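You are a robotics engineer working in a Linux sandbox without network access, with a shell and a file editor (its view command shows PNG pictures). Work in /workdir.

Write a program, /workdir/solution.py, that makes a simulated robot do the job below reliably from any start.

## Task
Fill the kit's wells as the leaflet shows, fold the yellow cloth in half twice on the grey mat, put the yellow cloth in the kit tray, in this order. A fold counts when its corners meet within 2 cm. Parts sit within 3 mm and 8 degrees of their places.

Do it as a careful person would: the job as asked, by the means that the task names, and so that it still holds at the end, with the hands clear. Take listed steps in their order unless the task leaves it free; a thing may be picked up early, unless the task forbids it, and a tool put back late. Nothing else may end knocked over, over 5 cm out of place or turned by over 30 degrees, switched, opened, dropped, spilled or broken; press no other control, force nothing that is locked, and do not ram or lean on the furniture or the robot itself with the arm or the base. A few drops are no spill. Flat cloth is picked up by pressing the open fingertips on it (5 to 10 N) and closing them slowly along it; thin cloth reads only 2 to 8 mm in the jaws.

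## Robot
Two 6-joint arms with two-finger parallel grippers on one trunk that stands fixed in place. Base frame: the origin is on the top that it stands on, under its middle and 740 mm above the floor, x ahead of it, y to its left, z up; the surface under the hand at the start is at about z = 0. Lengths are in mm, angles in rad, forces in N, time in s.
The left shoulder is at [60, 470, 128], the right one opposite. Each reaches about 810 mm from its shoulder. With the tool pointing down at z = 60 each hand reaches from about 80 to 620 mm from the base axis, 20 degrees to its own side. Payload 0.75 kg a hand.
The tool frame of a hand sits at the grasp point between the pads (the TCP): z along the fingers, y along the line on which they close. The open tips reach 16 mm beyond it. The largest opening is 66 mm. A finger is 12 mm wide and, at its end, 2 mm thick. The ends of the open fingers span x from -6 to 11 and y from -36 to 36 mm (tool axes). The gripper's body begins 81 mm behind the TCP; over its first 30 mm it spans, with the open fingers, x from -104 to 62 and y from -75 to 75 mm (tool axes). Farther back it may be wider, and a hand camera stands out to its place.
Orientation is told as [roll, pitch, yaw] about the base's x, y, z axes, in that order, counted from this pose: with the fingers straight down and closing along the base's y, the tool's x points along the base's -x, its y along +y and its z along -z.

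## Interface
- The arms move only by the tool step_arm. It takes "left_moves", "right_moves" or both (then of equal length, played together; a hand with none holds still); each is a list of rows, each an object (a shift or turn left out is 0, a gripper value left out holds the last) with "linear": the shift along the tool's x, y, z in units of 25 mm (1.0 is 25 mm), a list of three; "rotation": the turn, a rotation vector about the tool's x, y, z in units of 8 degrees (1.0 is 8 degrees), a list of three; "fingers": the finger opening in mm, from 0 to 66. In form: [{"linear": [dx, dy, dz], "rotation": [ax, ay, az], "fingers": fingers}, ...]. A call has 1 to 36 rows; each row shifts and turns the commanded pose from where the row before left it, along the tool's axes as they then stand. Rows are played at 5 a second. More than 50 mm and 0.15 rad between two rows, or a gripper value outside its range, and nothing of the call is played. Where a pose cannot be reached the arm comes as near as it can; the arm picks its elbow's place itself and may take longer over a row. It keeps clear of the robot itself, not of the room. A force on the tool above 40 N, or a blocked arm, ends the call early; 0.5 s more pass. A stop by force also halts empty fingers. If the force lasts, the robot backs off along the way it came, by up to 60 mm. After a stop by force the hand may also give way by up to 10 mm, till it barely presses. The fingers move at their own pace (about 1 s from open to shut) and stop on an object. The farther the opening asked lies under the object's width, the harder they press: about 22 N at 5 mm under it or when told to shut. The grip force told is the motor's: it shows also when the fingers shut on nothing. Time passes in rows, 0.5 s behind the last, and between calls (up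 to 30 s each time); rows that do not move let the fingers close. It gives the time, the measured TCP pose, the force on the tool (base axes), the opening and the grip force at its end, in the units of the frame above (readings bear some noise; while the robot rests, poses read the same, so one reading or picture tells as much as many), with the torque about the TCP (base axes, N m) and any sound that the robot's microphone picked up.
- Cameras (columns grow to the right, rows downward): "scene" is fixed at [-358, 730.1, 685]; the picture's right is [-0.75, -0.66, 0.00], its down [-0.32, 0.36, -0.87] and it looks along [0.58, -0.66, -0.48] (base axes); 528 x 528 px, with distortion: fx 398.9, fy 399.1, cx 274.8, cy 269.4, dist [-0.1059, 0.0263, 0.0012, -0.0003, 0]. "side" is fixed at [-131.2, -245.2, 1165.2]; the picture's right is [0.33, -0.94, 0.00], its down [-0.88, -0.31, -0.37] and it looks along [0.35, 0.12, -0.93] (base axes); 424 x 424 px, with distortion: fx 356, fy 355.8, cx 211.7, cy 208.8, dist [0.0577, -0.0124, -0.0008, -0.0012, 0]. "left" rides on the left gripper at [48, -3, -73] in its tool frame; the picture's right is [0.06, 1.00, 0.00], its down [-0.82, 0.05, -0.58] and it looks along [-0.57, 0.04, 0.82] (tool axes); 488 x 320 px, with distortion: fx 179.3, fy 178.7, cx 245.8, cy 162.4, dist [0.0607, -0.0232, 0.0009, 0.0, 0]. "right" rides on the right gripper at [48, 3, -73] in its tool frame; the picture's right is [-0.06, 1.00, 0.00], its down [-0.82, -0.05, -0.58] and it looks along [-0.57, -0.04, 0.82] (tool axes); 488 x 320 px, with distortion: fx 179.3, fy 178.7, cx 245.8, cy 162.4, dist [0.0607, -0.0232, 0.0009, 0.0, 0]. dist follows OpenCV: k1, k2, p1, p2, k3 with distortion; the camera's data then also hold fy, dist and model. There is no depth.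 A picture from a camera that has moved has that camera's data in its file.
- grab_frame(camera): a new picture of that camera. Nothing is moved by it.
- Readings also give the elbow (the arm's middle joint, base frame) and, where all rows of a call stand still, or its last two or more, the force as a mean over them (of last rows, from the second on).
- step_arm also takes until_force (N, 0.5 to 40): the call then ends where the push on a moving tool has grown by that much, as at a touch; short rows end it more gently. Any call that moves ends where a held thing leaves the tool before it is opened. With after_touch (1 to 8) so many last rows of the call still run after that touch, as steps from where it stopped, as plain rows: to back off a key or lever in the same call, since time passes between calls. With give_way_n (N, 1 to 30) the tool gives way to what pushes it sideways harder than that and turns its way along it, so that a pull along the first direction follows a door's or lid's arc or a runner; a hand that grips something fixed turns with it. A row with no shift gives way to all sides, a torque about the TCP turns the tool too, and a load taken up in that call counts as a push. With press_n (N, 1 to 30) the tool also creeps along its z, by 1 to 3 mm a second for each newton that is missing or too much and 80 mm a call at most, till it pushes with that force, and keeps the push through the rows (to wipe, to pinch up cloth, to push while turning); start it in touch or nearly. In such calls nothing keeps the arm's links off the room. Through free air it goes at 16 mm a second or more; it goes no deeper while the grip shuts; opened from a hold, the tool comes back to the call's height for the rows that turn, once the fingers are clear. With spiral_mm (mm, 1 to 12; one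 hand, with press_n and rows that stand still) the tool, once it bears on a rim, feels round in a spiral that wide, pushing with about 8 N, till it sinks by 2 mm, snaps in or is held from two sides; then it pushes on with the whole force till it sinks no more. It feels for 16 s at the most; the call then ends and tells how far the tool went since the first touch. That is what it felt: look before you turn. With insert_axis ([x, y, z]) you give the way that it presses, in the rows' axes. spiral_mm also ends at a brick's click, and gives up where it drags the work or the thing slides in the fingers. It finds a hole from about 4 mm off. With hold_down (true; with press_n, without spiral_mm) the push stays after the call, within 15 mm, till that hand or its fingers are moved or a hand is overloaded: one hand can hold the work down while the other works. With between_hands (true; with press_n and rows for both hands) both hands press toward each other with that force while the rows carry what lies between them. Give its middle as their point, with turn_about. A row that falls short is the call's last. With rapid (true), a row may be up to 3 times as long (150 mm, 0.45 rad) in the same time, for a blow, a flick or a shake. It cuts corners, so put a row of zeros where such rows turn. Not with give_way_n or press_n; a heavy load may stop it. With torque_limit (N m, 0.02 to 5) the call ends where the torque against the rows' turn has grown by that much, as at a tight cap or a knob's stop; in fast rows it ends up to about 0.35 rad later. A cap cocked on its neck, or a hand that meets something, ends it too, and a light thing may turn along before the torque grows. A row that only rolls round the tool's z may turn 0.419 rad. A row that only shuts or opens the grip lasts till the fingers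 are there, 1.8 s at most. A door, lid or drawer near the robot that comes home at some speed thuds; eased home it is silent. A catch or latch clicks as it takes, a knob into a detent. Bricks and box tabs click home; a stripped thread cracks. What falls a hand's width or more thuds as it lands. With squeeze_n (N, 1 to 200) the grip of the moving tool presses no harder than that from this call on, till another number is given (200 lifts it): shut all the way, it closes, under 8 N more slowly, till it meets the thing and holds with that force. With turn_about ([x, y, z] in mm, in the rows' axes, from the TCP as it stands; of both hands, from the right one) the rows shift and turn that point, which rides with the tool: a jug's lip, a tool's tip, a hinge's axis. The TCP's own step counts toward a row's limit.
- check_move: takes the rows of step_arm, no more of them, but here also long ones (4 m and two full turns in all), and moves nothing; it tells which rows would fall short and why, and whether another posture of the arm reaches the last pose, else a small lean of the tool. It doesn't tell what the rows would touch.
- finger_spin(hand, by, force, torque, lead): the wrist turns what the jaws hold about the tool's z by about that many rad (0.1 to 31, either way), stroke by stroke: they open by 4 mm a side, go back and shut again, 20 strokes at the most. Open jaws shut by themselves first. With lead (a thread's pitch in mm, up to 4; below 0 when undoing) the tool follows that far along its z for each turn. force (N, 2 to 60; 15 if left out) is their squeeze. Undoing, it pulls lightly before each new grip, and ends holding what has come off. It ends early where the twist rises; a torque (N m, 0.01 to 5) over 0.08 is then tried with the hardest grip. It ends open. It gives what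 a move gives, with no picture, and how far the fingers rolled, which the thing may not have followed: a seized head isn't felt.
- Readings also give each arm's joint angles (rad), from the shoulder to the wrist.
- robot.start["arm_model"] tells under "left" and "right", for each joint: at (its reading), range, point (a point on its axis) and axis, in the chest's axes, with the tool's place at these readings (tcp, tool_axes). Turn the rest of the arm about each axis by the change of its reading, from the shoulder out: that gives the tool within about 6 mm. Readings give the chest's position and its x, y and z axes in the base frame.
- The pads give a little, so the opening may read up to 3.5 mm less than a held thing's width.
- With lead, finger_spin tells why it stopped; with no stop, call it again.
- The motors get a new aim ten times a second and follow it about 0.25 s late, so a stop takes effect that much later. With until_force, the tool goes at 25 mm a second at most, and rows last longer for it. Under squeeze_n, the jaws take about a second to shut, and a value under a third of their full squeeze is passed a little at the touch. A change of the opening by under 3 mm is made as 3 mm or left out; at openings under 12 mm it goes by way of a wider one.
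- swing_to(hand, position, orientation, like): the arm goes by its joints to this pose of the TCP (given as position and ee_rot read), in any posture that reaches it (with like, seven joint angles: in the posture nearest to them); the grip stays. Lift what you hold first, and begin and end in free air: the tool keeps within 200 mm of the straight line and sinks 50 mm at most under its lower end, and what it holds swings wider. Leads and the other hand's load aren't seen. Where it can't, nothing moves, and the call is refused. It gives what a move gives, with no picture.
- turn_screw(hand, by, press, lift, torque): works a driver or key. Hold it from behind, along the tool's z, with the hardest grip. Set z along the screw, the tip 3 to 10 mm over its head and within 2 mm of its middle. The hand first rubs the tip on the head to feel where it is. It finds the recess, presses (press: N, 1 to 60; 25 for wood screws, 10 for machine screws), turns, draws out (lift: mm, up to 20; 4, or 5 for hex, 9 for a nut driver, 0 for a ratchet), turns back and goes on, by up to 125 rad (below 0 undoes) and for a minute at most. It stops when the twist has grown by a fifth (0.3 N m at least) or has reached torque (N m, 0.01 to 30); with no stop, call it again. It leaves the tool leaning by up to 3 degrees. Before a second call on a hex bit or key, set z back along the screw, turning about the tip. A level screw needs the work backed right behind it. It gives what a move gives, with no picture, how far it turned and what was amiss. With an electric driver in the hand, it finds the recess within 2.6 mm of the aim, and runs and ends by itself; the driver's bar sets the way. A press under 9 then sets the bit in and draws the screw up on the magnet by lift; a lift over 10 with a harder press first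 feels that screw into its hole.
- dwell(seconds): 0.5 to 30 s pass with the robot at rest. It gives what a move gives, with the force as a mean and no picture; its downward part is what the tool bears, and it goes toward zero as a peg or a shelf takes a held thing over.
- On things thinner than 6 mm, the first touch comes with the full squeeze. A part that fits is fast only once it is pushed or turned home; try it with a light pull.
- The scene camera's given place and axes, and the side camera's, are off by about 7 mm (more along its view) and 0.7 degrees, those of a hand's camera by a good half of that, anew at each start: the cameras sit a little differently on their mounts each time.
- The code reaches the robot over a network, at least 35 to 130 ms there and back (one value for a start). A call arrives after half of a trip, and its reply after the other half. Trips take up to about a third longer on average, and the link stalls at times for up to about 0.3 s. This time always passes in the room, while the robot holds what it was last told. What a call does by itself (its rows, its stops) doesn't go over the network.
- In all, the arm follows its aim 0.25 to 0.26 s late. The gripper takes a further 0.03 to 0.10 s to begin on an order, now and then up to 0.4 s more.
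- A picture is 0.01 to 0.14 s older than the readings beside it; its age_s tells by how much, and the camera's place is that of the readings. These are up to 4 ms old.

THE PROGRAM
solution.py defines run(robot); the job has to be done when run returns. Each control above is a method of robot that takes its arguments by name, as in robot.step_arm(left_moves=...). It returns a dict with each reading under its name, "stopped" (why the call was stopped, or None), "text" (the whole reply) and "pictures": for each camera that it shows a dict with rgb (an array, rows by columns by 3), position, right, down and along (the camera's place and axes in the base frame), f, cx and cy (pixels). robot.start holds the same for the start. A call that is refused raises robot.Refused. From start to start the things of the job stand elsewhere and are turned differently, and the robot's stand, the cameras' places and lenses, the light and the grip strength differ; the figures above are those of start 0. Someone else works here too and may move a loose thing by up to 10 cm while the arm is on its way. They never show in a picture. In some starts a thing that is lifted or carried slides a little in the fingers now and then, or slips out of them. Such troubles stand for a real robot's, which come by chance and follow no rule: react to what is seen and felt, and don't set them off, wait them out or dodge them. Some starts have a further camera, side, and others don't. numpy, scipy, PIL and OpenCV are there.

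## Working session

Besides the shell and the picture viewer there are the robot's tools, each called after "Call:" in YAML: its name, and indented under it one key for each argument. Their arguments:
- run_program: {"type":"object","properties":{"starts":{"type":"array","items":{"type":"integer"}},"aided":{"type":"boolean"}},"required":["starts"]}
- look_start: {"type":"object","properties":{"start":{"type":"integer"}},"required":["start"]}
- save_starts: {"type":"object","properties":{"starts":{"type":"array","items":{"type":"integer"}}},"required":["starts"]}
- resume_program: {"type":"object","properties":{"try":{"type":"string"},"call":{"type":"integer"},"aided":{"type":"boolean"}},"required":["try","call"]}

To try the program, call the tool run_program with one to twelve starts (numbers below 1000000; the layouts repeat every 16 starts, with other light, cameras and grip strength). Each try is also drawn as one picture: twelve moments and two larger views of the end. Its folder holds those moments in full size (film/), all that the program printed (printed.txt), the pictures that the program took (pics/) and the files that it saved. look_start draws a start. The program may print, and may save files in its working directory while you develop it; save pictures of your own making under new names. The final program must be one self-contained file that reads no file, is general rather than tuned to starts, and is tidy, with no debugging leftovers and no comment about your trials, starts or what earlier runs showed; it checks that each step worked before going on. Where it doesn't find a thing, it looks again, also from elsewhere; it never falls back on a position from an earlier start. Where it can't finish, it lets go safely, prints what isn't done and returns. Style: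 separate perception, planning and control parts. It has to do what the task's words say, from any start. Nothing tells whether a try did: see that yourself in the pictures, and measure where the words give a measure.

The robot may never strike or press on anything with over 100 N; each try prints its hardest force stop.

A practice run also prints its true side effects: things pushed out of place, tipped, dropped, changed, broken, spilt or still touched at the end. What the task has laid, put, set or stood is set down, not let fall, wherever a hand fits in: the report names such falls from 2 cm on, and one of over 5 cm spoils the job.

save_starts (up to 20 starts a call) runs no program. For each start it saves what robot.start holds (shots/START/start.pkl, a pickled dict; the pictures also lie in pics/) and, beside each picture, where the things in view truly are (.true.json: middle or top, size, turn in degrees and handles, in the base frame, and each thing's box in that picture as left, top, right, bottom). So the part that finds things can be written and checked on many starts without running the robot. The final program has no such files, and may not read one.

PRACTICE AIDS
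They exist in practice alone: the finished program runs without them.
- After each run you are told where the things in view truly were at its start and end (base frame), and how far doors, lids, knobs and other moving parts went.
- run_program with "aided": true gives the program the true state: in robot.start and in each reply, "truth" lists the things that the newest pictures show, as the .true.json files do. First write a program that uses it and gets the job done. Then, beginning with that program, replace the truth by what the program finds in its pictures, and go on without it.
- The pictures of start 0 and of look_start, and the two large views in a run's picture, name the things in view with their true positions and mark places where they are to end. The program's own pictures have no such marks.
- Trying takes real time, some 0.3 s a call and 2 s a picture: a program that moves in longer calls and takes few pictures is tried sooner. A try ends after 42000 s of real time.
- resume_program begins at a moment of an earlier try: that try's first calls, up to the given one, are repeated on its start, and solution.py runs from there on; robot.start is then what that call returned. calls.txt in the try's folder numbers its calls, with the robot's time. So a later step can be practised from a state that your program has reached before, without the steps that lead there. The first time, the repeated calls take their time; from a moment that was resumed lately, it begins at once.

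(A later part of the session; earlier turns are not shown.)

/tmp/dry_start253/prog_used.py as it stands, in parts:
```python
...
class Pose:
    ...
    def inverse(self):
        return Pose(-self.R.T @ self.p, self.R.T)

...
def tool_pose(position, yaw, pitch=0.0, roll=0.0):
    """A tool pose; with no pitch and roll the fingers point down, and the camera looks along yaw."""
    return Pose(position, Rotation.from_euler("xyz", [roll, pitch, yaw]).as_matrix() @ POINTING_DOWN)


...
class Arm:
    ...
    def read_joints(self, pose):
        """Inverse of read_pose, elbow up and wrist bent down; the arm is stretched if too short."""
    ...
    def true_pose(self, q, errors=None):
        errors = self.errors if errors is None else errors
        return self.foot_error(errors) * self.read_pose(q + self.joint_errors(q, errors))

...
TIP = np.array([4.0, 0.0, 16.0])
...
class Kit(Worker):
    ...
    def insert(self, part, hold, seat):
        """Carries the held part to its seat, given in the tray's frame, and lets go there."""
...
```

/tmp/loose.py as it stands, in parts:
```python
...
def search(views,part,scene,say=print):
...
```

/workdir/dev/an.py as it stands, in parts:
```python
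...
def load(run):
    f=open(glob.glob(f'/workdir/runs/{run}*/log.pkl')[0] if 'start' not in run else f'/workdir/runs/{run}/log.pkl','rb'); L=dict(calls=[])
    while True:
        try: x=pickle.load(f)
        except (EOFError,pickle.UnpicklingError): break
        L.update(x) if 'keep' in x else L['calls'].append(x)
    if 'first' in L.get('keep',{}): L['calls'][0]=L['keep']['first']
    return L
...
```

```bash
cd /workdir; cat > /tmp/seq.py <<'EOF'
import sys,os; sys.path.insert(0,'/workdir/dev')
from an import *
for run in sys.argv[1:]:
    L=load(run); K=L['keep']; arms=K['arms']
    if 'middles' not in K: continue
    i0,place=K['middles'][0][:2]; print('==',run)
    def tip(c,n):
        r=c['reply']; ro,pi,ya=r[n+'_ee_rot']; a=arms[n]; return a.true_pose(a.read_joints(tool_pose(r[n+'_position'],ya,pi,ro)))
    last=K['middles'][-1][0]
    for i in range(i0-4,min(last+9,len(L['calls']))):
        c=L['calls'][i]; r=c['reply']
        if 'left_position' not in r or c['name']=='grab_frame':
            C=place.inverse()(K['off'](np.array(c['truth']['yellow cloth']['own_corners'])))
            print(i,'   grab',c['kw'].get('camera'),np.round(C).astype(int).tolist()); continue
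        rows=len(c['kw'].get('left_moves') or c['kw'].get('right_moves') or [])
        print(i,f"{c['time']:.1f}",c['name'][:5],rows,'L',place.inverse()(tip(c,'left')(TIP)),r['left_finger_gap'],r['left_gripper_force'],'R',place.inverse()(tip(c,'right')(TIP)),r['right_finger_gap'],r['right_gripper_force'],(r.get('stopped') or '')[:40])
EOF
python3 /tmp/seq.py 063_start259 063_start254 063_start260 063_start256 063_start194 063_start255 | cut -c1-170 | head -150
```

```text
== 063_start259
167 256.8 step_ 4 L [ -0.9 -46.6  45.4] 43.8 0.1 R [ 0.1 71.3  4. ] 44.0 0.1 
168 257.8 step_ 2 L [ -1.  -46.7  45.2] 43.8 0.0 R [ 0.1 71.4  3.8] 44.0 0.3 
169 265.2 step_ 9 L [ -1.1 -47.3  44.4] 43.8 0.2 R [-0.5 71.9  3.6] 5.0 3.0 
170 267.8 step_ 10 L [-1.  -1.1 57.8] 61.8 0.1 R [  0.  117.6  16.3] 4.8 2.3 
171    grab left [[-120, -29, 4], [120, -24, 13], [122, -27, 3], [-124, -27, 3]]
172 269.7 step_ 6 L [-5.  -1.  17.8] 61.8 0.1 R [  0.2 117.7  16.6] 4.8 2.5 
173 270.5 step_ 1 L [-5.8 -0.9 15.8] 61.8 0.0 R [  0.1 117.8  16.8] 4.8 3.0 
174 271.3 step_ 1 L [-5.6 -0.4 15.8] 61.8 0.0 R [  0.2 117.9  16.7] 4.8 2.2 
175 272.1 step_ 1 L [-3.1  1.8 17.8] 61.8 0.1 R [  0.2 117.9  16.9] 4.8 2.6 
176 276.8 step_ 11 L [-0.9  3.8 20.4] 4.5 21.7 R [  0.4 118.2  17.9] 4.8 2.3 
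177    grab left [[-118, -29, 4], [116, -24, 13], [119, -27, 3], [-120, -28, 3]]
178    grab left [[-118, -29, 4], [116, -24, 13], [119, -27, 3], [-120, -28, 3]]
179    grab scene [[-118, -29, 4], [116, -24, 13], [119, -27, 3], [-120, -28, 3]]
180 281.0 step_ 16 L [-168.7  -12.   156.3] 4.0 20.7 R [-128.9   91.6  156.4] 4.5 1.8 
181 285.3 step_ 18 L [ 58.2 -21.9  12.9] 4.0 20.7 R [60.2 89.6  8. ] 3.0 19.9 
182 286.4 step_ 3 L [ 59.  -23.6  10.6] 4.0 21.1 R [61.4 88.5  8. ] 3.2 21.0 
183 287.2 step_ 1 L [ 58.6 -25.3   9.7] 4.0 20.9 R [62.  86.8  8.4] 3.2 20.7 
184 288.2 step_ 1 L [ 59.4 -29.1   6. ] 17.0 0.0 R [62.2 88.   7.5] 16.2 0.2 
185 289.4 step_ 3 L [ 73.8 -30.3   9.3] 17.0 0.0 R [75.  90.1 10.7] 16.2 0.0 
== 063_start254
157 222.7 step_ 4 L [ -3.2 -46.9  45.2] 43.6 0.1 R [-0.6 71.7  3.4] 43.6 0.2 
158 223.8 step_ 2 L [ -3.3 -47.   45.1] 43.6 0.1 R [-0.5 71.8  3.3] 43.6 0.3 
159 228.1 step_ 9 L [ -4.1 -47.5  44.5] 43.6 0.1 R [ 1.  70.6  3.4] 3.3 32.5 
160 230.7 step_ 10 L [-3.1 -1.8 56. ] 61.6 0.1 R [  3.  114.6  14.3] 2.9 33.0 
161    grab left [[-118, -30, 3], [118, -31, 14], [120, -32, 6], [-122, -26, 2]]
162 232.5 step_ 6 L [-6.8  0.5 16.6] 61.6 0.1 R [  2.9 114.9  14.8] 2.9 32.8 
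163 233.2 step_ 1 L [-6.3  0.6 15.8] 61.6 0.0 R [  2.7 114.9  15.1] 2.9 33.5 
164 234.0 step_ 1 L [-4.6 -2.6 16.1] 61.6 0.1 R [  2.6 115.   15.3] 2.9 33.2 
165 234.7 step_ 1 L [-2.5  1.  18.2] 61.6 0.0 R [  2.5 115.1  15.5] 2.9 33.3 
166 242.3 step_ 11 L [-2.4  3.5 20.5] 4.6 6.7 R [  2.  115.7  17.2] 2.9 33.0 
167    grab left [[-117, -29, 3], [106, -35, 13], [108, -36, 7], [-121, -26, 2]]
168    grab left [[-117, -29, 3], [106, -35, 13], [108, -36, 7], [-121, -26, 2]]
169    grab scene [[-117, -29, 3], [106, -35, 13], [108, -36, 7], [-121, -26, 2]]
170 246.3 step_ 16 L [-169.   -15.   155.4] 4.4 6.0 R [-129.6   89.5  153.8] 3.1 33.4 
171 251.0 step_ 18 L [ 58.3 -18.6  15.3] 4.2 33.0 R [59.3 91.3  7.5] 2.9 33.1 
172 252.4 step_ 4 L [ 58.8 -18.9  14.1] 4.4 32.9 R [61.9 90.3  7.5] 2.9 33.0 
173 253.5 step_ 3 L [ 58.7 -19.9  14. ] 4.4 32.6 R [61.3 90.2  7.9] 2.9 32.8 
174 254.4 step_ 1 L [ 62.6 -28.3   5.2] 17.6 0.3 R [60.7 89.6  8.3] 15.8 0.1 
175 255.6 step_ 3 L [ 73.1 -30.    5.5] 17.8 1.0 R [73.5 89.3  9.5] 15.8 0.1 
== 063_start260
203 303.0 step_ 3 L [  0.7 -47.3  46.2] 43.9 0.1 R [-0.6 71.9  4.1] 43.9 0.6 
204 304.0 step_ 2 L [  0.6 -47.3  46. ] 43.9 0.0 R [ 0.7 72.8  3.8] 43.5 0.0 
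205 308.5 step_ 9 L [  0.3 -47.6  45.6] 43.9 0.0 R [ 1.1 74.   3.7] 3.7 23.3 
206 311.1 step_ 10 L [ 0.  -1.3 57.1] 61.9 0.1 R [ -1.  117.   18.2] 3.4 22.5 
207    grab left [[-121, -29, 4], [114, -22, 20], [119, -24, 3], [-119, -28, 2]]
208 313.0 step_ 6 L [ 0.6 -1.1 17.8] 61.9 0.1 R [ -0.8 117.1  18.6] 3.4 22.9 
209 313.7 step_ 1 L [ 1.   1.6 17.6] 61.9 0.1 R [ -0.8 117.1  18.7] 3.4 22.4 
210 314.5 step_ 1 L [ 1.2 -0.6 15.5] 61.9 0.1 R [ -0.7 117.1  18.8] 3.4 23.1 
211 315.3 step_ 1 L [ 4.   0.3 17.7] 61.9 0.0 R [ -1.  117.5  18.9] 3.4 22.8 
212 323.1 step_ 11 L [ 5.5  1.1 17.8] 5.1 4.3 R [ -0.6 118.   20.3] 3.4 22.7 
213    grab left [[-110, -35, 4], [113, -21, 20], [118, -23, 3], [-110, -31, 2]]
214    grab left [[-110, -35, 4], [113, -21, 20], [118, -23, 3], [-110, -31, 2]]
215    grab scene [[-110, -35, 4], [113, -21, 20], [118, -23, 3], [-110, -31, 2]]
216 327.1 step_ 16 L [-171.5  -10.8  156.9] 4.8 4.5 R [-128.6   96.3  154.6] 3.1 22.5 
217 331.8 step_ 18 L [ 52.3 -23.3  13.3] 5.1 22.6 R [57.6 92.8  9.8] 3.1 23.3 
218 333.0 step_ 3 L [ 55.6 -23.1  11.5] 5.4 23.1 R [59.1 89.  11.2] 3.1 23.6 
219 333.7 step_ 1 L [ 55.9 -23.   11.2] 5.4 23.1 R [59.5 88.7 10.6] 3.1 23.3 
220 335.7 step_ 1 L [ 55.2 -22.7  12.7] 18.0 0.1 R [60.  87.9  9.3] 16.3 0.1 
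221 337.1 step_ 3 L [ 74.8 -28.    6.1] 18.4 0.2 R [76.9 88.1  7.1] 16.3 0.0 
== 063_start256
218 332.8 step_ 3 L [  1.3 -46.1  44. ] 44.1 0.0 R [-1.  69.9  7.1] 43.5 0.0 
219 333.8 step_ 2 L [  1.2 -46.2  43.9] 44.1 0.0 R [ 1.7 69.9  5.1] 43.5 0.0 
220 339.9 step_ 9 L [  0.7 -46.9  43.2] 44.1 0.0 R [ 1.9 69.1  4.8] 3.2 33.0 
221 342.5 step_ 10 L [ 0.5 -0.  56.7] 62.1 0.0 R [  1.  112.6  21.5] 3.2 33.3 
222    grab left [[119, -30, 13], [116, -30, 1], [-117, -30, 1], [-116, -32, 2]]
223 344.3 step_ 6 L [-2.9 -0.6 16.1] 62.1 0.0 R [  1.1 112.9  22.3] 3.2 32.9 
224 345.1 step_ 1 L [-5.6  0.2 15.2] 62.1 0.0 R [  1.  113.   22.4] 3.2 33.1 
225 345.8 step_ 1 L [-3.4  0.4 17.8] 62.1 0.0 R [  1.1 113.   22.5] 3.2 33.1 
226 346.8 step_ 1 L [-3.4  0.4 18.1] 62.1 0.1 R [  1.2 113.2  22.7] 3.2 32.5 
227 350.4 step_ 11 L [-3.6  0.3 18.2] 4.6 33.5 R [  1.  113.6  23.3] 3.2 32.7 
228    grab left [[112, -31, 13], [110, -31, 1], [-118, -28, 1], [-116, -30, 2]]
229    grab left [[112, -31, 13], [110, -31, 1], [-118, -28, 1], [-116, -30, 2]]
230    grab scene [[112, -31, 13], [110, -31, 1], [-118, -28, 1], [-116, -30, 2]]
231 354.4 step_ 16 L [-172.4  -10.5  155.8] 4.3 33.4 R [-124.8   90.   160.6] 2.9 32.9 
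232 358.6 step_ 18 L [ 51.6 -27.5  15.1] 4.6 32.6 R [61.7 82.2 12.8] 3.2 32.8 
233 359.7 step_ 3 L [ 54.3 -28.4  10.3] 4.9 32.6 R [60.3 81.5 13. ] 2.9 33.3 
234 360.9 step_ 3 L [ 54.  -29.   10.1] 4.9 33.3 R [61.3 81.7 10.1] 3.2 33.2 
235 362.7 step_ 1 L [ 54.  -28.1  11. ] 17.4 0.1 R [61.6 81.7 10. ] 16.2 0.1 
236 363.9 step_ 3 L [ 69.3 -36.4   6.2] 17.7 0.2 R [78.  81.2  6.2] 16.2 0.3 
== 063_start194
222 349.4 step_ 3 L [ -2.7 -43.9  46. ] 43.7 0.0 R [ 0.9 68.8  3.5] 44.0 0.0 
223 350.4 step_ 2 L [ -2.9 -44.1  45.8] 43.7 0.1 R [ 1.6 69.2  2.3] 44.0 0.1 
224 359.0 step_ 9 L [ -3.6 -44.4  44.8] 43.7 0.1 R [ 3.3 69.2  2.1] 5.0 5.8 
225 361.7 step_ 10 L [-1.8  0.  56.4] 61.9 0.1 R [  1.3 112.8  21.2] 5.0 4.4 
226    grab left [[115, -30, 8], [118, -26, 1], [-119, -31, 3], [-113, -34, 3]]
227 363.7 step_ 6 L [ 0.5 -0.3 15.4] 61.9 0.1 R [  1.5 113.1  21.6] 5.0 5.1 
228 364.6 step_ 1 L [ 2.9  0.6 16.8] 61.9 0.1 R [  1.5 113.   21.8] 5.0 5.4 
229 368.3 step_ 11 L [ 3.2  0.3 17.3] 4.5 21.0 R [  1.4 113.4  22.6] 5.0 4.9 
230    grab left [[114, -29, 8], [118, -26, 1], [-114, -30, 2], [-109, -33, 3]]
231    grab left [[114, -29, 8], [118, -26, 1], [-114, -30, 2], [-109, -33, 3]]
232    grab scene [[114, -29, 8], [118, -26, 1], [-114, -30, 2], [-108, -32, 3]]
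233 372.6 step_ 16 L [-176.4  -15.6  154.4] 4.5 21.6 R [-131.9   86.6  160.6] 4.8 4.8 
234 376.8 step_ 18 L [ 48.  -31.4  12. ] 4.5 21.1 R [55.9 76.6 10.5] 4.8 4.4 
235 378.2 step_ 3 L [ 49.1 -32.   10.1] 4.2 20.9 R [57.1 76.4  9.3] 4.8 4.4 
236 379.0 step_ 1 L [ 48.9 -32.9   9.9] 4.2 20.7 R [57.1 76.3  9.4] 4.8 4.0 
237 380.1 step_ 1 L [ 51.4 -39.1   7.7] 17.4 0.1 R [57.4 76.4  9.6] 17.6 0.0 
238 381.3 step_ 3 L [ 64.3 -39.    9.8] 17.4 0.1 R [70.8 77.5 12.5] 17.6 0.1 
== 063_start255
206 321.5 dwell 0 L [  1.6 -46.6  46. ] 44.4 0.0 R [ 2.5 72.2  4.2] 1.6 0.8 
207 322.6 dwell 0 L [  1.5 -46.7  45.9] 44.4 0.0 R [ 2.4 72.1  4.2] 1.6 1.0 
208 323.7 dwell 0 L [  1.4 -46.7  45.8] 44.4 0.0 R [ 2.4 72.1  4.2] 1.6 0.6 
209 326.3 step_ 10 L [-1.8  0.9 57.8] 61.4 0.0 R [  1.3 116.9  19.9] 0.0 26.0 
210    grab left [[-147, -39, 4], [131, -37, 24], [146, -47, 5], [-148, -39, 3]]
211 328.2 step_ 6 L [-4.   0.9 17.7] 61.4 0.1 R [  1.4 117.   20.1] 0.0 25.9 
212 329.0 step_ 1 L [-3.   0.5 17.1] 61.4 0.0 R [  1.4 117.   20.2] 0.0 26.0 
213 329.8 step_ 1 L [-4.4 -0.  16.4] 61.4 0.0 R [  1.5 117.1  20.4] 0.0 25.9 
214 333.3 step_ 11 L [-6.1 -1.1 16.3] 0.0 26.2 R [  1.6 117.3  20.9] 0.0 25.5 
215    grab left [[-147, -39, 4], [130, -36, 24], [146, -47, 5], [-148, -39, 3]]
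216 334.9 step_ 1 L [-6.4 -0.7 16.3] 62.1 0.0 R [  1.5 117.3  21.1] 0.0 26.1 
217 336.7 step_ 6 L [-2.2  0.3 55.8] 62.1 0.0 R [  1.6 117.4  21.4] 0.0 25.7 
218    grab left [[-147, -39, 4], [130, -36, 24], [146, -47, 5], [-148, -39, 3]]
219 338.6 step_ 6 L [ 1.8  0.5 18.3] 62.1 0.0 R [  1.5 117.3  21.6] 0.0 26.7 
220 339.4 step_ 1 L [ 2.5 -0.2 16.7] 62.1 0.1 R [  1.6 117.4  21.7] 0.0 26.0 
221 342.6 step_ 11 L [ 2.3 -0.2 14.9] 0.0 23.7 R [  1.5 117.7  22.3] 0.0 25.4 
222    grab left [[-147, -39, 4], [130, -36, 24], [146, -47, 5], [-148, -39, 3]]
223 344.2 step_ 1 L [ 3.  -1.1 14.4] 62.6 0.1 R [  1.5 117.7  22.5] 0.0 26.0 
224 346.1 step_ 6 L [ 0.5  0.1 55.3] 62.6 0.1 R [  1.5 117.8  22.8] 0.0 25.5 
225    grab left [[-147, -39, 4], [130, -36, 24], [146, -47, 5], [-148, -39, 3]]
226 347.9 step_ 6 L [ 2.7 -0.6 17.4] 62.6 0.0 R [  1.6 117.5  22.9] 0.0 26.0 
227 351.1 step_ 11 L [ 2.8 -0.4 16.3] 0.0 25.8 R [  1.5 117.6  23.3] 0.0 25.9 
228    grab left [[-147, -39, 4], [130, -36, 24], [146, -47, 5], [-148, -39, 3]]
229 353.0 step_ 6 L [ 4.1  0.4 86.5] 0.0 25.9 R [ -1.3 118.6  90.9] 0.0 25.6 
230 356.3 step_ 13 L [ 4.4  0.7 87.6] 0.0 25.9 R [331.9 313.8 216.7] 65.5 0.1 
231 360.5 step_ 18 L [-71.9 -87.5 239.7] 66.0 0.1 R [333.6 313.7 216.1] 65.5 0.1 
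232    grab left [[-147, -39, 4], [130, -36, 24], [146, -47, 5], [-148, -39, 3]]
233 361.7 step_ 3 L [-71.6   9.9 239.4] 66.0 0.1 R [333.8 313.7 216. ] 65.5 0.1 
234    grab left [[-147, -39, 4], [130, -36, 24], [146, -47, 5], [-148, -39, 3]]
235 363.0 step_ 3 L [ 20.9 -20.3 236.7] 66.0 0.1 R [333.9 313.8 215.9] 65.5 0.0 
236    grab left [[-147, -39, 4], [130, -36, 24], [146, -47, 5], [-148, -39, 3]]
```

```bash
cd /workdir; cat > /tmp/weak.py <<'EOF'
import sys,os,glob,pickle; sys.path.insert(0,'/workdir/dev')
from an import *
out={}
for d in sorted(sum((glob.glob(f'/workdir/runs/{r}_start*') for r in sys.argv[1:]),[])):
    run=os.path.basename(d)
    if not os.path.exists(d+'/log.pkl'): continue
    f=open(d+'/log.pkl','rb'); rows=[]
    while True:
        try: x=pickle.load(f)
        except Exception: break
        if 'keep' in x: continue
        r={k:v for k,v in x['reply'].items() if k not in('pictures','truth','text','arm_model')}
        rows.append((x['name'],x['kw'],r,x['time']))
    out[run]=rows
pickle.dump(out,open('/tmp/calls_all.pkl','wb'))
print(len(out))
EOF
time python3 /tmp/weak.py 042 043 044 059 060 063; cat > /tmp/weak2.py <<'EOF'
import pickle,numpy as np
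D=pickle.load(open('/tmp/calls_all.pkl','rb'))
for run,rows in D.items():
    eps=[]
    for n in('left','right'):
        cmd=66; cur=None; t0=0
        for i,(name,kw,r,t) in enumerate(rows):
            for row in kw.get(n+'_moves') or []:
                cmd=row.get('fingers',cmd)
            if n+'_finger_gap' not in r or name=='grab_frame': continue
            g,F=r[n+'_finger_gap'],r[n+'_gripper_force']
            if cmd<0.1 and g>0.7:
                if cur is None: cur=[i,n[0],[]]
                cur[2].append((t,g,F))
            elif cur: eps.append(cur); cur=None
    s=''
    for i,n,e in sorted(eps):
        s+=f" {n}{e[0][1]:.0f}:"+''.join('.' if F>12 else 'w' for t,g,F in e)
    print(run[:3],run[-3:],s[:330])
EOF
python3 /tmp/weak2.py
```

```text
33
043 187  r24:....... r20:....... r43:....... l3:wwwww r3:wwwww l3:wwww r3:wwww r6:......... l3:......
043 190  r24:......... l2:..... r4:w.... l4:w... r3:ww.. r2:.......... l4:......
043 192  r24:.............. r34:....... r20:....... r31:....... l3:wwwww r2:..... l20:w..... r22:wwwwww r3:wwwwwwwwww l5:wwww..
043 193  r20:....... l3:w.... r3:w.... l4:w.... r2:..... r6:wwwwwwwwww l4:......
043 194  r20:............. l5:w.... r2:..... l20:w..... r21:w..... r4:wwwwwwwwwww l9:......
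043 195  r25:...... l2:.... r3:wwww l4:w.... r2:..... r2:......... l5:www...
043 196  r24:......... r34:....... r20:....... l3:wwwww r3:wwwww r5:wwwwwwwwwww l8:......
043 198  r24:....... r20:....... l2:..... r2:..... l5:w.... r2:..... r4:wwwwwwwww l5:www...
044 199  r24:....... r34:........ r43:........ l4:w.... r3:wwwww l25:ww.. r24:w... r5:wwwwwwwwwwwww............... l4:........................
044 200  r25:........ r20:....... l5:w.... r3:wwwww l2:..... r4:w.... r7:wwwwwwwwwww.............. l4:.....................
044 201  r24:...... r30:......... l3:w... r5:w... r5:wwwwwwwwwwwwwwwwwwww......... l8:....wwwwwwwwwwwwwwwwwwww
044 203  r25:............ r20:........ r43:....... l3:www r2:www r5:wwwwwwwwwwwwwwwwwww........ l4:........................
044 204  r24:....... r35:........ r20:...... l4:w.... r3:wwwww l5:w.... r2:..... r5:w..... r3:wwwwwwww l3:wwwww
044 205  r25:....... r20:....... l2:..... r3:wwwww l4:w... r3:wwww r5:wwwwwwwwwwwwwwwwwwwwwwwwwwwww l4:........................
044 206  r25:........ l4:w.... r3:wwwww l31:ww.... r32:wwwwww r4:........................... l4:.......................
044 207  r25:....... r20:....... l4:wwwww r2:wwwww r5:wwwwwwwwwwwwwwww........... l5:wwwwwwwwww..............
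044 209  r20:....... l3:wwwww r3:wwwww l3:wwwww r3:wwwww r3:w.......................... l9:........................
044 210  r20:.w...... l3:wwwww r3:wwwww l3:wwww r3:w... r4:wwwwww..................... l4:........................
060 230  r24:....... r34:..... r33:...... r34:....... r20:........ r31:........ r43:.... r43:......
060 235  r24:........ r33:. r33:...... r34:...... r34:........ r20:.... r20:...... r20:....... r30:........ r43:......
060 236  r25:...... r34:..... r35:...... r35:....... r20:......................................... r31:............. r43:.... r44:.
063 171  r25:............. r20:....... r43:...... l3:w.... r4:w.... l4:w... r2:.... r6:w.......... l5:ww...
063 180  r25:...... r34:......... r20:........ l22:ww... r20:ww... r7:wwwwwwwwwwwwwwww l8:. l6:w....
063 194  r20:........ l3:wwwww r4:w.... l7:w.... r2:..... r5:wwwwwwwww l4:..... r6:wwwww
063 196  r24:........ r34:....... r20:........ l3:wwwww r3:wwwww r3:....................... l9:. l8:. l6:.www
063 203  r25:....... r20:........ r43:........ r3:w l3:wwww r3:w... l3:wwwww r3:wwwww r3:......... l6:wwww. r5:wwwww
063 251  r24:....... r20:....... r43:.w..... r43:....... l3:wwwww r3:wwwww l30:ww.... r31:wwwwww r4:...................... l10:. l10:. l8:.w...
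063 253  r24:...... r20:...... l4:w.... r3:wwwww l4:w.... r3:wwwww r5:wwwwwwwwwww l6:w.... r4:.....
063 254  r24:......... l4:w... r3:w... r3:........... l5:ww...
063 255  r25:....... r20:...... l3:wwww r3:wwww l3:wwww r3:w... r2:wwww l3:w r4:w
063 256  r24:...... r34:........ r20:....... r30:....... l3:wwwww r4:wwwww l3:wwwww r2:..... r3:........... l5:..... r6:www
063 259  r25:........ l4:w.... r2:..... l4:w... r4:wwww r5:wwwwwwww... l4:.....
063 260  r25:...... r34:....... r20:....... l3:wwwww r2:..... l2:..... r4:wwwww r4:........... l5:ww...
real	0m2.767s
user	0m1.739s
sys	0m0.841s
```

```bash
cd /workdir; cat > /tmp/f2all.py <<'EOF'
import re,glob,sys,ast,numpy as np,pickle
np.set_printoptions(linewidth=220,suppress=True)
R=[]
for f in sorted(sum((glob.glob(f'/workdir/runs/{r}_start*/log.txt') for r in sys.argv[1:]),[])):
    pin=None; k=0
    for l in open(f,errors='ignore'):
        if 'MOVE second fold' in l: pin=None
        m=re.search(r'second fold pinch (\[\[.*?\]\]) (\[\[.*?\]\]) (\[.*?\]) ([\d.]+)',l)
        if m: pin=[ast.literal_eval(x) for x in m.groups()]
        m=re.search(r'RESULT second fold pairs (\[.*?\]) C (\[\[.*?\]\]) ([\d.]+) \| seen \d+ (\[.*?\]) (\S+) (\S+) (\w+)',l)
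        if m and pin:
            pairs,C,top,sides=[ast.literal_eval(x) for x in m.groups()[:4]]; C=np.array(C); P,H=np.array(pin[0]),np.array(pin[1])
            o=np.lexsort((-P[:,2],P[:,0]<0)); P=P[o]; C=C[o]
            R.append(dict(run=f.split('/')[-2].replace('_start',' '),k=k,spread=pairs[-1],C=C,P=P,H=H,gaps=pin[2],arch=pin[3],c1=int(np.flatnonzero(o==1)[0]),stray=float(m[6]),skew=float(m[5]),top=top)); k+=1
pickle.dump(R,open('/tmp/f2all.pkl','wb'))
for r in sorted(R,key=lambda r:(r['c1'],r['spread'])):
    C,P,H=r['C'],r['P'],r['H']
    print(r['run'],r['k'],'c1@',r['c1'],'spr',r['spread'],'stray',r['stray'],'z',H[:,2],'dy',H[1,1]-H[0,1],'x',H[:,0],'g',r['gaps'],'arch',int(r['arch']),'c1z',P[r['c1'],2],'inset',H[0,1]-P[:,1],'len',abs(P[:,0]-H[0,0]),'| x',C[[0,1,3,2],0],'y',C[[0,1,3,2],1])
EOF
python3 /tmp/f2all.py 041 042 043 044 059 060 063
```

```text
042 184 0 c1@ 0 spr 7 stray 1.6 z [16 24] dy 113 x [ 0 -1] g [4.7, 4.2] arch 38 c1z 5 inset [25 28 31 30] len [115 115 118 118] | x [-107 -111 -111 -111] y [-93 -93 -94 -96]
042 186 0 c1@ 0 spr 7 stray 3.1 z [14 16] dy 115 x [2 2] g [6.0, 4.8] arch 34 c1z 5 inset [27 30 30 29] len [116 116 115 117] | x [-111 -113 -111 -111] y [-87 -90 -91 -91]
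063 253 0 c1@ 0 spr 9 stray 2.5 z [20 16] dy 113 x [-1  0] g [6.2, 4.9] arch 36 c1z 15 inset [22 30 33 32] len [116 124 116 118] | x [-103 -108 -108 -107] y [ -96  -99 -101  -99]
041 168 0 c1@ 0 spr 10 stray 2.0 z [13 20] dy 116 x [2 0] g [5.7, 5.4] arch 34 c1z 5 inset [27 27 28 31] len [118 117 114 118] | x [-107 -112 -111 -108] y [-91 -89 -91 -89]
042 175 0 c1@ 0 spr 10 stray 1.6 z [16 18] dy 112 x [2 1] g [6.2, 4.8] arch 36 c1z 13 inset [27 31 31 31] len [110 111 118 122] | x [-108 -111 -114 -112] y [-85 -86 -87 -88]
059 236 0 c1@ 0 spr 10 stray 5.9 z [14 20] dy 115 x [-2  3] g [5.6, 5.0] arch 34 c1z 5 inset [32 33 27 26] len [113 116 120 120] | x [-115 -121 -122 -116] y [-85 -84 -87 -89]
059 237 0 c1@ 0 spr 10 stray 4.8 z [18 18] dy 116 x [1 1] g [4.2, 4.6] arch 39 c1z 7 inset [27 29 31 32] len [114 115 113 116] | x [-104 -111 -109 -105] y [-85 -84 -90 -88]
060 249 0 c1@ 0 spr 10 stray 1.9 z [14 17] dy 118 x [0 3] g [5.6, 4.8] arch 33 c1z 10 inset [29 32 28 25] len [112 113 116 120] | x [-101 -110 -109 -105] y [-91 -89 -92 -94]
041 167 1 c1@ 0 spr 12 stray 2.8 z [16 16] dy 113 x [3 2] g [5.9, 6.2] arch 36 c1z 3 inset [29 33 33 31] len [111 113 122 121] | x [-112 -121 -122 -119] y [-83 -83 -84 -87]
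059 228 0 c1@ 0 spr 12 stray 3.2 z [16 18] dy 114 x [1 3] g [4.7, 3.4] arch 34 c1z 12 inset [28 31 31 28] len [113 114 115 116] | x [-104 -109 -106 -106] y [-84 -88 -91 -94]
059 234 0 c1@ 0 spr 12 stray 3.0 z [17 15] dy 114 x [1 3] g [4.9, 3.6] arch 34 c1z 12 inset [33 33 28 27] len [110 110 120 121] | x [-108 -114 -116 -112] y [-82 -79 -82 -85]
059 235 0 c1@ 0 spr 12 stray 3.9 z [16 21] dy 119 x [-2  1] g [5.0, 2.9] arch 38 c1z 9 inset [29 30 25 23] len [114 116 115 120] | x [-106 -109 -110 -102] y [-81 -85 -87 -91]
042 179 1 c1@ 0 spr 13 stray 3.7 z [15 25] dy 115 x [-1 -1] g [5.5, 3.1] arch 38 c1z 6 inset [30 31 29 29] len [108 115 118 114] | x [-105 -118 -118 -115] y [-86 -88 -84 -88]
059 230 0 c1@ 0 spr 13 stray 7.5 z [16 20] dy 112 x [1 2] g [4.8, 4.4] arch 38 c1z 5 inset [30 34 35 35] len [114 113 109 113] | x [-111 -117 -119 -108] y [-82 -84 -84 -91]
041 168 1 c1@ 0 spr 14 stray 3.1 z [15 15] dy 115 x [1 1] g [6.2, 4.9] arch 37 c1z 7 inset [29 32 33 32] len [115 117 117 117] | x [ -91 -102 -104 -104] y [-103 -106 -104 -104]
043 189 0 c1@ 0 spr 14 stray 3.1 z [11 18] dy 118 x [-1  1] g [4.4, 4.8] arch 38 c1z 6 inset [24 24 19 17] len [116 116 113 119] | x [ -88  -98 -101  -95] y [-93 -91 -91 -90]
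059 236 1 c1@ 0 spr 14 stray 4.4 z [14 15] dy 112 x [1 2] g [4.0, 3.3] arch 35 c1z 4 inset [34 38 37 33] len [108 115 118 118] | x [-105 -114 -118 -111] y [ -96  -97  -93 -100]
063 254 0 c1@ 0 spr 14 stray 8.7 z [21 17] dy 112 x [-2  2] g [4.6, 2.9] arch 40 c1z 13 inset [39 39 32 29] len [108 110 115 119] | x [-112 -118 -117 -114] y [-84 -83 -88 -95]
041 174 1 c1@ 0 spr 15 stray 3.4 z [12 17] dy 114 x [0 2] g [6.0, 3.1] arch 35 c1z 3 inset [30 33 30 30] len [112 114 116 119] | x [-104 -114 -114 -112] y [-95 -93 -92 -91]
059 230 1 c1@ 0 spr 15 stray 4.3 z [13 21] dy 111 x [2 1] g [4.4, 3.3] arch 35 c1z 3 inset [29 33 34 31] len [111 116 118 117] | x [ -97 -106 -111 -109] y [-89 -92 -87 -89]
041 165 0 c1@ 0 spr 16 stray 2.3 z [15 23] dy 110 x [2 1] g [4.2, 3.1] arch 37 c1z 5 inset [31 31 33 33] len [115 117 116 117] | x [ -91 -102 -107 -106] y [-93 -90 -93 -92]
041 170 0 c1@ 0 spr 16 stray 3.9 z [12 15] dy 116 x [-2  2] g [4.2, 3.1] arch 40 c1z 4 inset [31 33 26 26] len [115 115 110 116] | x [ -94 -105 -109 -105] y [-100  -98  -97  -96]
041 173 0 c1@ 0 spr 16 stray 2.8 z [14 20] dy 114 x [3 3] g [4.6, 4.0] arch 39 c1z 4 inset [30 30 31 32] len [116 116 113 118] | x [ -92 -108 -108 -103] y [-105 -101 -105 -103]
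041 174 0 c1@ 0 spr 16 stray 2.1 z [14 23] dy 113 x [2 2] g [4.2, 2.9] arch 38 c1z 12 inset [29 30 34 31] len [112 113 112 119] | x [-100 -110 -115 -111] y [-87 -88 -90 -94]
042 181 1 c1@ 0 spr 16 stray 3.2 z [15 23] dy 112 x [2 0] g [4.1, 3.2] arch 41 c1z 7 inset [32 35 32 29] len [107 111 119 118] | x [ -99 -111 -115 -112] y [-91 -94 -90 -95]
042 183 0 c1@ 0 spr 16 stray 4.0 z [11 17] dy 117 x [-3  1] g [5.0, 4.3] arch 37 c1z 12 inset [30 28 25 24] len [111 117 118 116] | x [-100 -115 -114 -112] y [-93 -91 -90 -91]
043 197 0 c1@ 0 spr 16 stray 2.7 z [11 21] dy 118 x [0 0] g [4.6, 4.2] arch 39 c1z 7 inset [21 24 15 16] len [111 117 117 119] | x [ -90 -105 -105  -99] y [-87 -84 -87 -88]
044 210 0 c1@ 0 spr 16 stray 2.5 z [10 15] dy 106 x [-1  3] g [4.4, 3.9] arch 36 c1z 7 inset [30 33 22 23] len [111 113 118 119] | x [ -93 -106 -106 -102] y [-78 -82 -86 -84]
041 164 0 c1@ 0 spr 17 stray 8.6 z [15 18] dy 112 x [1 3] g [4.3, 4.6] arch 36 c1z 13 inset [29 32 33 30] len [114 112 111 113] | x [-108 -115 -115 -103] y [-85 -87 -88 -98]
041 170 1 c1@ 0 spr 18 stray 2.9 z [13 17] dy 115 x [1 2] g [3.6, 2.9] arch 41 c1z 3 inset [31 35 28 28] len [112 115 113 116] | x [ -90 -105 -108 -104] y [-99 -98 -95 -96]
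059 232 0 c1@ 0 spr 18 stray 4.9 z [15 15] dy 115 x [0 1] g [4.5, 3.2] arch 37 c1z 5 inset [32 31 25 27] len [111 114 115 118] | x [ -92 -103 -109 -105] y [-84 -84 -89 -89]
041 167 0 c1@ 0 spr 19 stray 3.4 z [13 15] dy 114 x [1 3] g [4.6, 5.1] arch 36 c1z 11 inset [34 33 25 32] len [104 115 121 117] | x [ -93 -108 -108 -108] y [-96 -92 -96 -92]
042 176 0 c1@ 0 spr 19 stray 2.9 z [11 19] dy 117 x [-2  0] g [4.5, 3.0] arch 34 c1z 11 inset [28 28 26 25] len [109 114 118 117] | x [ -93 -105 -110 -110] y [-94 -95 -92 -93]
043 188 0 c1@ 0 spr 19 stray 7.8 z [12 19] dy 122 x [0 2] g [4.0, 3.5] arch 42 c1z 6 inset [32 32 31 27] len [107 113 103 118] | x [ -95 -111 -112  -94] y [ -97  -94  -96 -101]
044 199 0 c1@ 0 spr 19 stray 9.3 z [14 17] dy 117 x [3 2] g [4.5, 4.8] arch 36 c1z 7 inset [28 28 27 26] len [112 112 118 121] | x [-120 -133 -136 -122] y [-67 -63 -67 -77]
060 243 0 c1@ 0 spr 19 stray 3.8 z [18 17] dy 114 x [2 2] g [5.1, 5.4] arch 34 c1z 13 inset [29 30 35 33] len [113 112 115 118] | x [-109 -113 -117 -111] y [-76 -85 -90 -93]
063 196 0 c1@ 0 spr 19 stray 11.2 z [21 20] dy 113 x [6 3] g [6.2, 3.0] arch 42 c1z 15 inset [27 31 37 34] len [113 116 114 118] | x [-120 -132 -134 -120] y [-76 -73 -74 -86]
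042 177 0 c1@ 0 spr 20 stray 5.9 z [12 14] dy 115 x [-1  1] g [4.8, 3.7] arch 36 c1z 6 inset [30 33 24 26] len [112 112 120 120] | x [ -97 -107 -115 -113] y [-91 -88 -84 -82]
042 185 0 c1@ 0 spr 22 stray 3.0 z [12 24] dy 118 x [-1  0] g [5.3, 3.1] arch 38 c1z 15 inset [24 28 24 24] len [109 116 116 116] | x [ -91 -106 -105 -106] y [-77 -86 -91 -92]
060 241 0 c1@ 0 spr 22 stray 9.9 z [19 15] dy 112 x [3 2] g [4.6, 3.0] arch 44 c1z 5 inset [34 37 33 34] len [115 116 112 118] | x [-113 -123 -126 -106] y [-90 -89 -88 -96]
063 203 0 c1@ 0 spr 22 stray 4.4 z [16 14] dy 114 x [5 3] g [5.5, 3.1] arch 34 c1z 6 inset [31 28 33 32] len [111 113 117 120] | x [-115 -120 -121 -114] y [-66 -76 -83 -87]
063 260 0 c1@ 0 spr 22 stray 13.9 z [18 20] dy 117 x [ 6 -1] g [5.1, 3.4] arch 40 c1z 20 inset [22 24 36 32] len [107 112 116 116] | x [-105 -112 -112 -101] y [-81 -81 -89 -98]
063 180 0 c1@ 0 spr 23 stray 14.5 z [17 18] dy 116 x [4 0] g [6.1, 5.4] arch 37 c1z 8 inset [29 30 37 33] len [114 114 116 120] | x [-112 -122 -123 -106] y [ -84  -84  -85 -100]
041 163 0 c1@ 0 spr 24 stray 6.3 z [13 21] dy 115 x [0 2] g [4.7, 3.1] arch 41 c1z 14 inset [28 30 37 31] len [113 113 105 111] | x [ -94 -100 -102  -92] y [ -83  -92  -98 -106]
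042 180 1 c1@ 0 spr 24 stray 7.0 z [14 14] dy 116 x [0 2] g [4.7, 3.4] arch 36 c1z 2 inset [30 28 25 24] len [112 114 119 119] | x [ -94 -107 -111 -113] y [-94 -89 -88 -87]
042 179 0 c1@ 0 spr 29 stray 12.7 z [11 20] dy 119 x [-1  1] g [10.5, 4.7] arch 37 c1z 12 inset [25 27 36 32] len [116 118 104 110] | x [-112 -120 -107  -98] y [-82 -80 -94 -98]
063 259 0 c1@ 0 spr 31 stray 16.0 z [20 18] dy 114 x [-1  0] g [4.5, 4.8] arch 36 c1z 13 inset [29 31 33 32] len [117 120 117 119] | x [-118 -128 -129 -110] y [-72 -68 -75 -93]
059 233 1 c1@ 0 spr 33 stray 12.6 z [11 23] dy 117 x [-2  0] g [4.3, 3.1] arch 41 c1z 3 inset [33 31 35 30] len [ 97 114 106 114] | x [ -71 -104 -104  -88] y [ -94  -94  -96 -106]
044 207 0 c1@ 0 spr 36 stray 8.6 z [11 17] dy 117 x [-2  4] g [5.2, 4.4] arch 39 c1z 15 inset [27 33 27 24] len [112 114 113 118] | x [ -94 -129 -129 -112] y [-58 -66 -66 -77]
041 171 0 c1@ 0 spr 38 stray 17.7 z [14 16] dy 118 x [-1  0] g [4.2, 4.5] arch 41 c1z 12 inset [21 19 39 36] len [119 122  95  99] | x [-110 -121  -92  -91] y [ -86  -80 -100 -102]
044 209 0 c1@ 0 spr 39 stray 15.4 z [13 20] dy 115 x [-2  0] g [8.6, 1.8] arch 40 c1z 4 inset [21 21 30 34] len [117 128 109 110] | x [ -90 -107  -82  -85] y [ -87  -88 -117 -113]
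059 229 0 c1@ 0 spr 39 stray 14.0 z [14 20] dy 120 x [-1  2] g [3.9, 3.0] arch 39 c1z 5 inset [29 29 22 29] len [116 116 117 101] | x [-101 -113 -101 -118] y [-48 -67 -87 -74]
060 242 0 c1@ 0 spr 44 stray 19.8 z [14 19] dy 117 x [-2  1] g [4.7, 1.9] arch 37 c1z 11 inset [20 17 29 35] len [110 137 111 115] | x [-130 -146 -115 -106] y [-70 -69 -87 -90]
044 203 0 c1@ 0 spr 46 stray 18.8 z [11 16] dy 116 x [-1  2] g [4.3, 4.3] arch 40 c1z 10 inset [26 25 38 35] len [119 125  95 100] | x [-106 -124  -87  -82] y [ -88  -84 -101 -104]
044 200 0 c1@ 0 spr 52 stray 16.6 z [13 18] dy 106 x [-1  2] g [4.2, 5.2] arch 35 c1z 4 inset [-5 -2 33 33] len [130 133  97 100] | x [-121 -130  -96  -96] y [-46 -45 -85 -83]
042 181 0 c1@ 0 spr 55 stray 17.2 z [13 24] dy 117 x [-1  0] g [5.3, 4.1] arch 41 c1z 18 inset [32 38 21 20] len [ 89  97 125 127] | x [ -72  -88 -124 -116] y [ -99 -100  -81  -87]
059 233 0 c1@ 0 spr 89 stray 35.0 z [15 14] dy 116 x [0 1] g [9.0, 3.1] arch 32 c1z 11 inset [28 29 30 27] len [117 119 115 120] | x [-127 -167 -169 -117] y [-76 -14 -13 -86]
042 180 0 c1@ 0 spr 95 stray 38.3 z [11 16] dy 119 x [-1  1] g [8.8, 3.2] arch 34 c1z 14 inset [27 29 30 27] len [115 116 109 116] | x [-123 -169 -171 -113] y [-79 -14 -12 -87]
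043 194 0 c1@ 0 spr 119 stray 47.2 z [11 20] dy 122 x [-1  1] g [8.7, 4.2] arch 35 c1z 5 inset [22 21 33 35] len [120 128 103 105] | x [-120 -162 -177 -104] y [-76  10   2 -92]
044 201 0 c1@ 0 spr 132 stray 44.4 z [13 17] dy 114 x [1 3] g [8.2, 4.4] arch 32 c1z 10 inset [28 30 32 28] len [117 118 114 120] | x [-118 -171 -173 -119] y [-71  49  48 -71]
043 196 0 c1@ 0 spr 133 stray 40.2 z [13 20] dy 126 x [-1  1] g [8.5, 4.5] arch 33 c1z 14 inset [20 25 30 24] len [118 119 108 122] | x [-126 -126 -180 -114] y [-76   6  33 -83]
044 208 0 c1@ 0 spr 203 stray 21.3 z [13 16] dy 99 x [3 2] g [2.0, 2.0] arch 26 c1z 9 inset [19  3  7  9] len [111 143 141 142] | x [-122  -44 -130 -147] y [-74  48 129 -46]
063 256 0 c1@ 1 spr 8 stray 3.0 z [18 23] dy 113 x [-4  1] g [4.6, 3.2] arch 38 c1z 1 inset [32 32 30 29] len [116 114 112 114] | x [-101 -106 -106 -103] y [-88 -86 -89 -91]
041 166 1 c1@ 1 spr 10 stray 4.4 z [11 22] dy 114 x [-1  0] g [4.6, 4.8] arch 37 c1z 1 inset [31 33 30 30] len [114 113 116 107] | x [-105 -112 -105 -114] y [-94 -91 -92 -94]
043 187 0 c1@ 1 spr 12 stray 4.8 z [11 19] dy 114 x [-1  0] g [3.4, 1.8] arch 35 c1z 1 inset [22 23 18 16] len [113 114 119 120] | x [-100 -107 -111 -108] y [-77 -74 -73 -76]
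059 231 0 c1@ 1 spr 14 stray 3.7 z [15 17] dy 114 x [0 4] g [4.7, 3.5] arch 38 c1z 1 inset [35 34 29 27] len [114 111 116 120] | x [ -98 -108 -111 -109] y [-97 -90 -95 -94]
063 171 0 c1@ 1 spr 14 stray 6.4 z [19 18] dy 115 x [2 1] g [4.8, 3.0] arch 42 c1z 1 inset [27 29 35 30] len [116 110 112 116] | x [-109 -118 -119 -110] y [-89 -83 -87 -94]
043 195 0 c1@ 1 spr 15 stray 10.0 z [10 16] dy 114 x [-1  2] g [4.8, 2.3] arch 33 c1z 1 inset [24 23 19 24] len [117 116 119 115] | x [-105 -112 -105 -114] y [-93 -87 -89 -85]
059 239 0 c1@ 1 spr 15 stray 4.0 z [16 18] dy 112 x [1 2] g [3.8, 4.8] arch 38 c1z 1 inset [32 29 31 32] len [115 115 114 117] | x [-105 -117 -116 -110] y [-91 -83 -88 -89]
043 192 0 c1@ 1 spr 16 stray 7.8 z [14 25] dy 121 x [2 1] g [4.8, 3.4] arch 39 c1z 1 inset [28 29 30 28] len [116 110 112 118] | x [-119 -128 -129 -116] y [-81 -81 -86 -91]
063 194 0 c1@ 1 spr 16 stray 2.8 z [17 23] dy 113 x [3 1] g [4.5, 5.0] arch 38 c1z 1 inset [29 26 32 31] len [111 115 111 117] | x [ -98 -113 -113 -106] y [-100  -93 -100  -99]
059 238 0 c1@ 1 spr 17 stray 7.9 z [15 23] dy 113 x [-1  0] g [4.9, 3.2] arch 35 c1z 1 inset [30 30 34 32] len [118 113 113 116] | x [-105 -114 -115 -103] y [-85 -84 -91 -97]
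043 198 0 c1@ 1 spr 18 stray 3.6 z [11 23] dy 122 x [-2 -1] g [4.8, 3.7] arch 39 c1z 1 inset [27 28 28 27] len [113 116 112 118] | x [ -94 -110 -112 -102] y [-96 -92 -95 -95]
044 206 0 c1@ 1 spr 18 stray 6.5 z [12 14] dy 107 x [1 2] g [3.9, 3.9] arch 37 c1z 1 inset [26 27 27 36] len [115 112 117  97] | x [ -96 -106  -98 -108] y [-83 -77 -82 -71]
060 240 0 c1@ 1 spr 18 stray 9.2 z [20 18] dy 111 x [3 2] g [5.0, 4.6] arch 37 c1z 1 inset [31 31 31 35] len [118 110 117 111] | x [-114 -123 -112 -126] y [-86 -79 -92 -82]
060 240 1 c1@ 1 spr 19 stray 5.0 z [15 22] dy 118 x [0 1] g [4.3, 4.4] arch 36 c1z 1 inset [28 27 23 19] len [114 112 116 117] | x [ -93  -97 -105 -103] y [-100  -94  -92  -94]
042 182 0 c1@ 1 spr 21 stray 7.3 z [11 15] dy 114 x [-2  3] g [4.8, 4.4] arch 35 c1z 1 inset [32 34 28 27] len [110 113 118 120] | x [ -98 -106 -116 -112] y [-98 -96 -91 -89]
043 193 0 c1@ 1 spr 21 stray 6.0 z [14 15] dy 113 x [2 3] g [3.9, 5.1] arch 41 c1z 1 inset [28 28 30 32] len [116 114 117  96] | x [ -93 -105  -88 -109] y [-94 -88 -95 -91]
059 238 1 c1@ 1 spr 21 stray 4.3 z [14 19] dy 113 x [1 1] g [4.4, 3.4] arch 37 c1z 1 inset [25 12 27 34] len [116 102 115 111] | x [ -95  -95 -103 -109] y [-96 -75 -95 -90]
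041 166 0 c1@ 1 spr 25 stray 11.9 z [15 20] dy 112 x [2 2] g [4.0, 2.3] arch 41 c1z 1 inset [30 34 26 30] len [110 111 120 115] | x [ -97 -114 -113 -119] y [-94 -89 -87 -84]
043 190 0 c1@ 1 spr 25 stray 12.9 z [12 18] dy 121 x [0 1] g [4.4, 2.4] arch 38 c1z 1 inset [31 29 35 32] len [114 110 107 113] | x [ -95 -110 -109  -91] y [ -97  -97 -105 -113]
044 205 0 c1@ 1 spr 26 stray 8.6 z [16 21] dy 110 x [0 2] g [4.2, 4.6] arch 38 c1z 2 inset [31 34 30 30] len [112 112 112 120] | x [-112 -133 -136 -118] y [-79 -70 -69 -75]
042 178 0 c1@ 1 spr 29 stray 9.1 z [14 15] dy 112 x [1 1] g [4.5, 2.2] arch 36 c1z 3 inset [24 28 29 33] len [130 115 114 116] | x [-129 -101 -109 -108] y [-91 -97 -97 -93]
041 169 0 c1@ 1 spr 32 stray 3.8 z [12 25] dy 116 x [-2  0] g [5.1, 5.5] arch 39 c1z 1 inset [28  6 28 27] len [114  98 114 117] | x [ -90  -87 -110 -108] y [-92 -69 -88 -89]
063 251 0 c1@ 1 spr 49 stray 6.0 z [17 21] dy 116 x [-3  3] g [8.5, 3.0] arch 38 c1z 1 inset [32 33 28 25] len [105 103 111 114] | x [-43 -74 -92 -89] y [ -96 -105 -100 -100]
```

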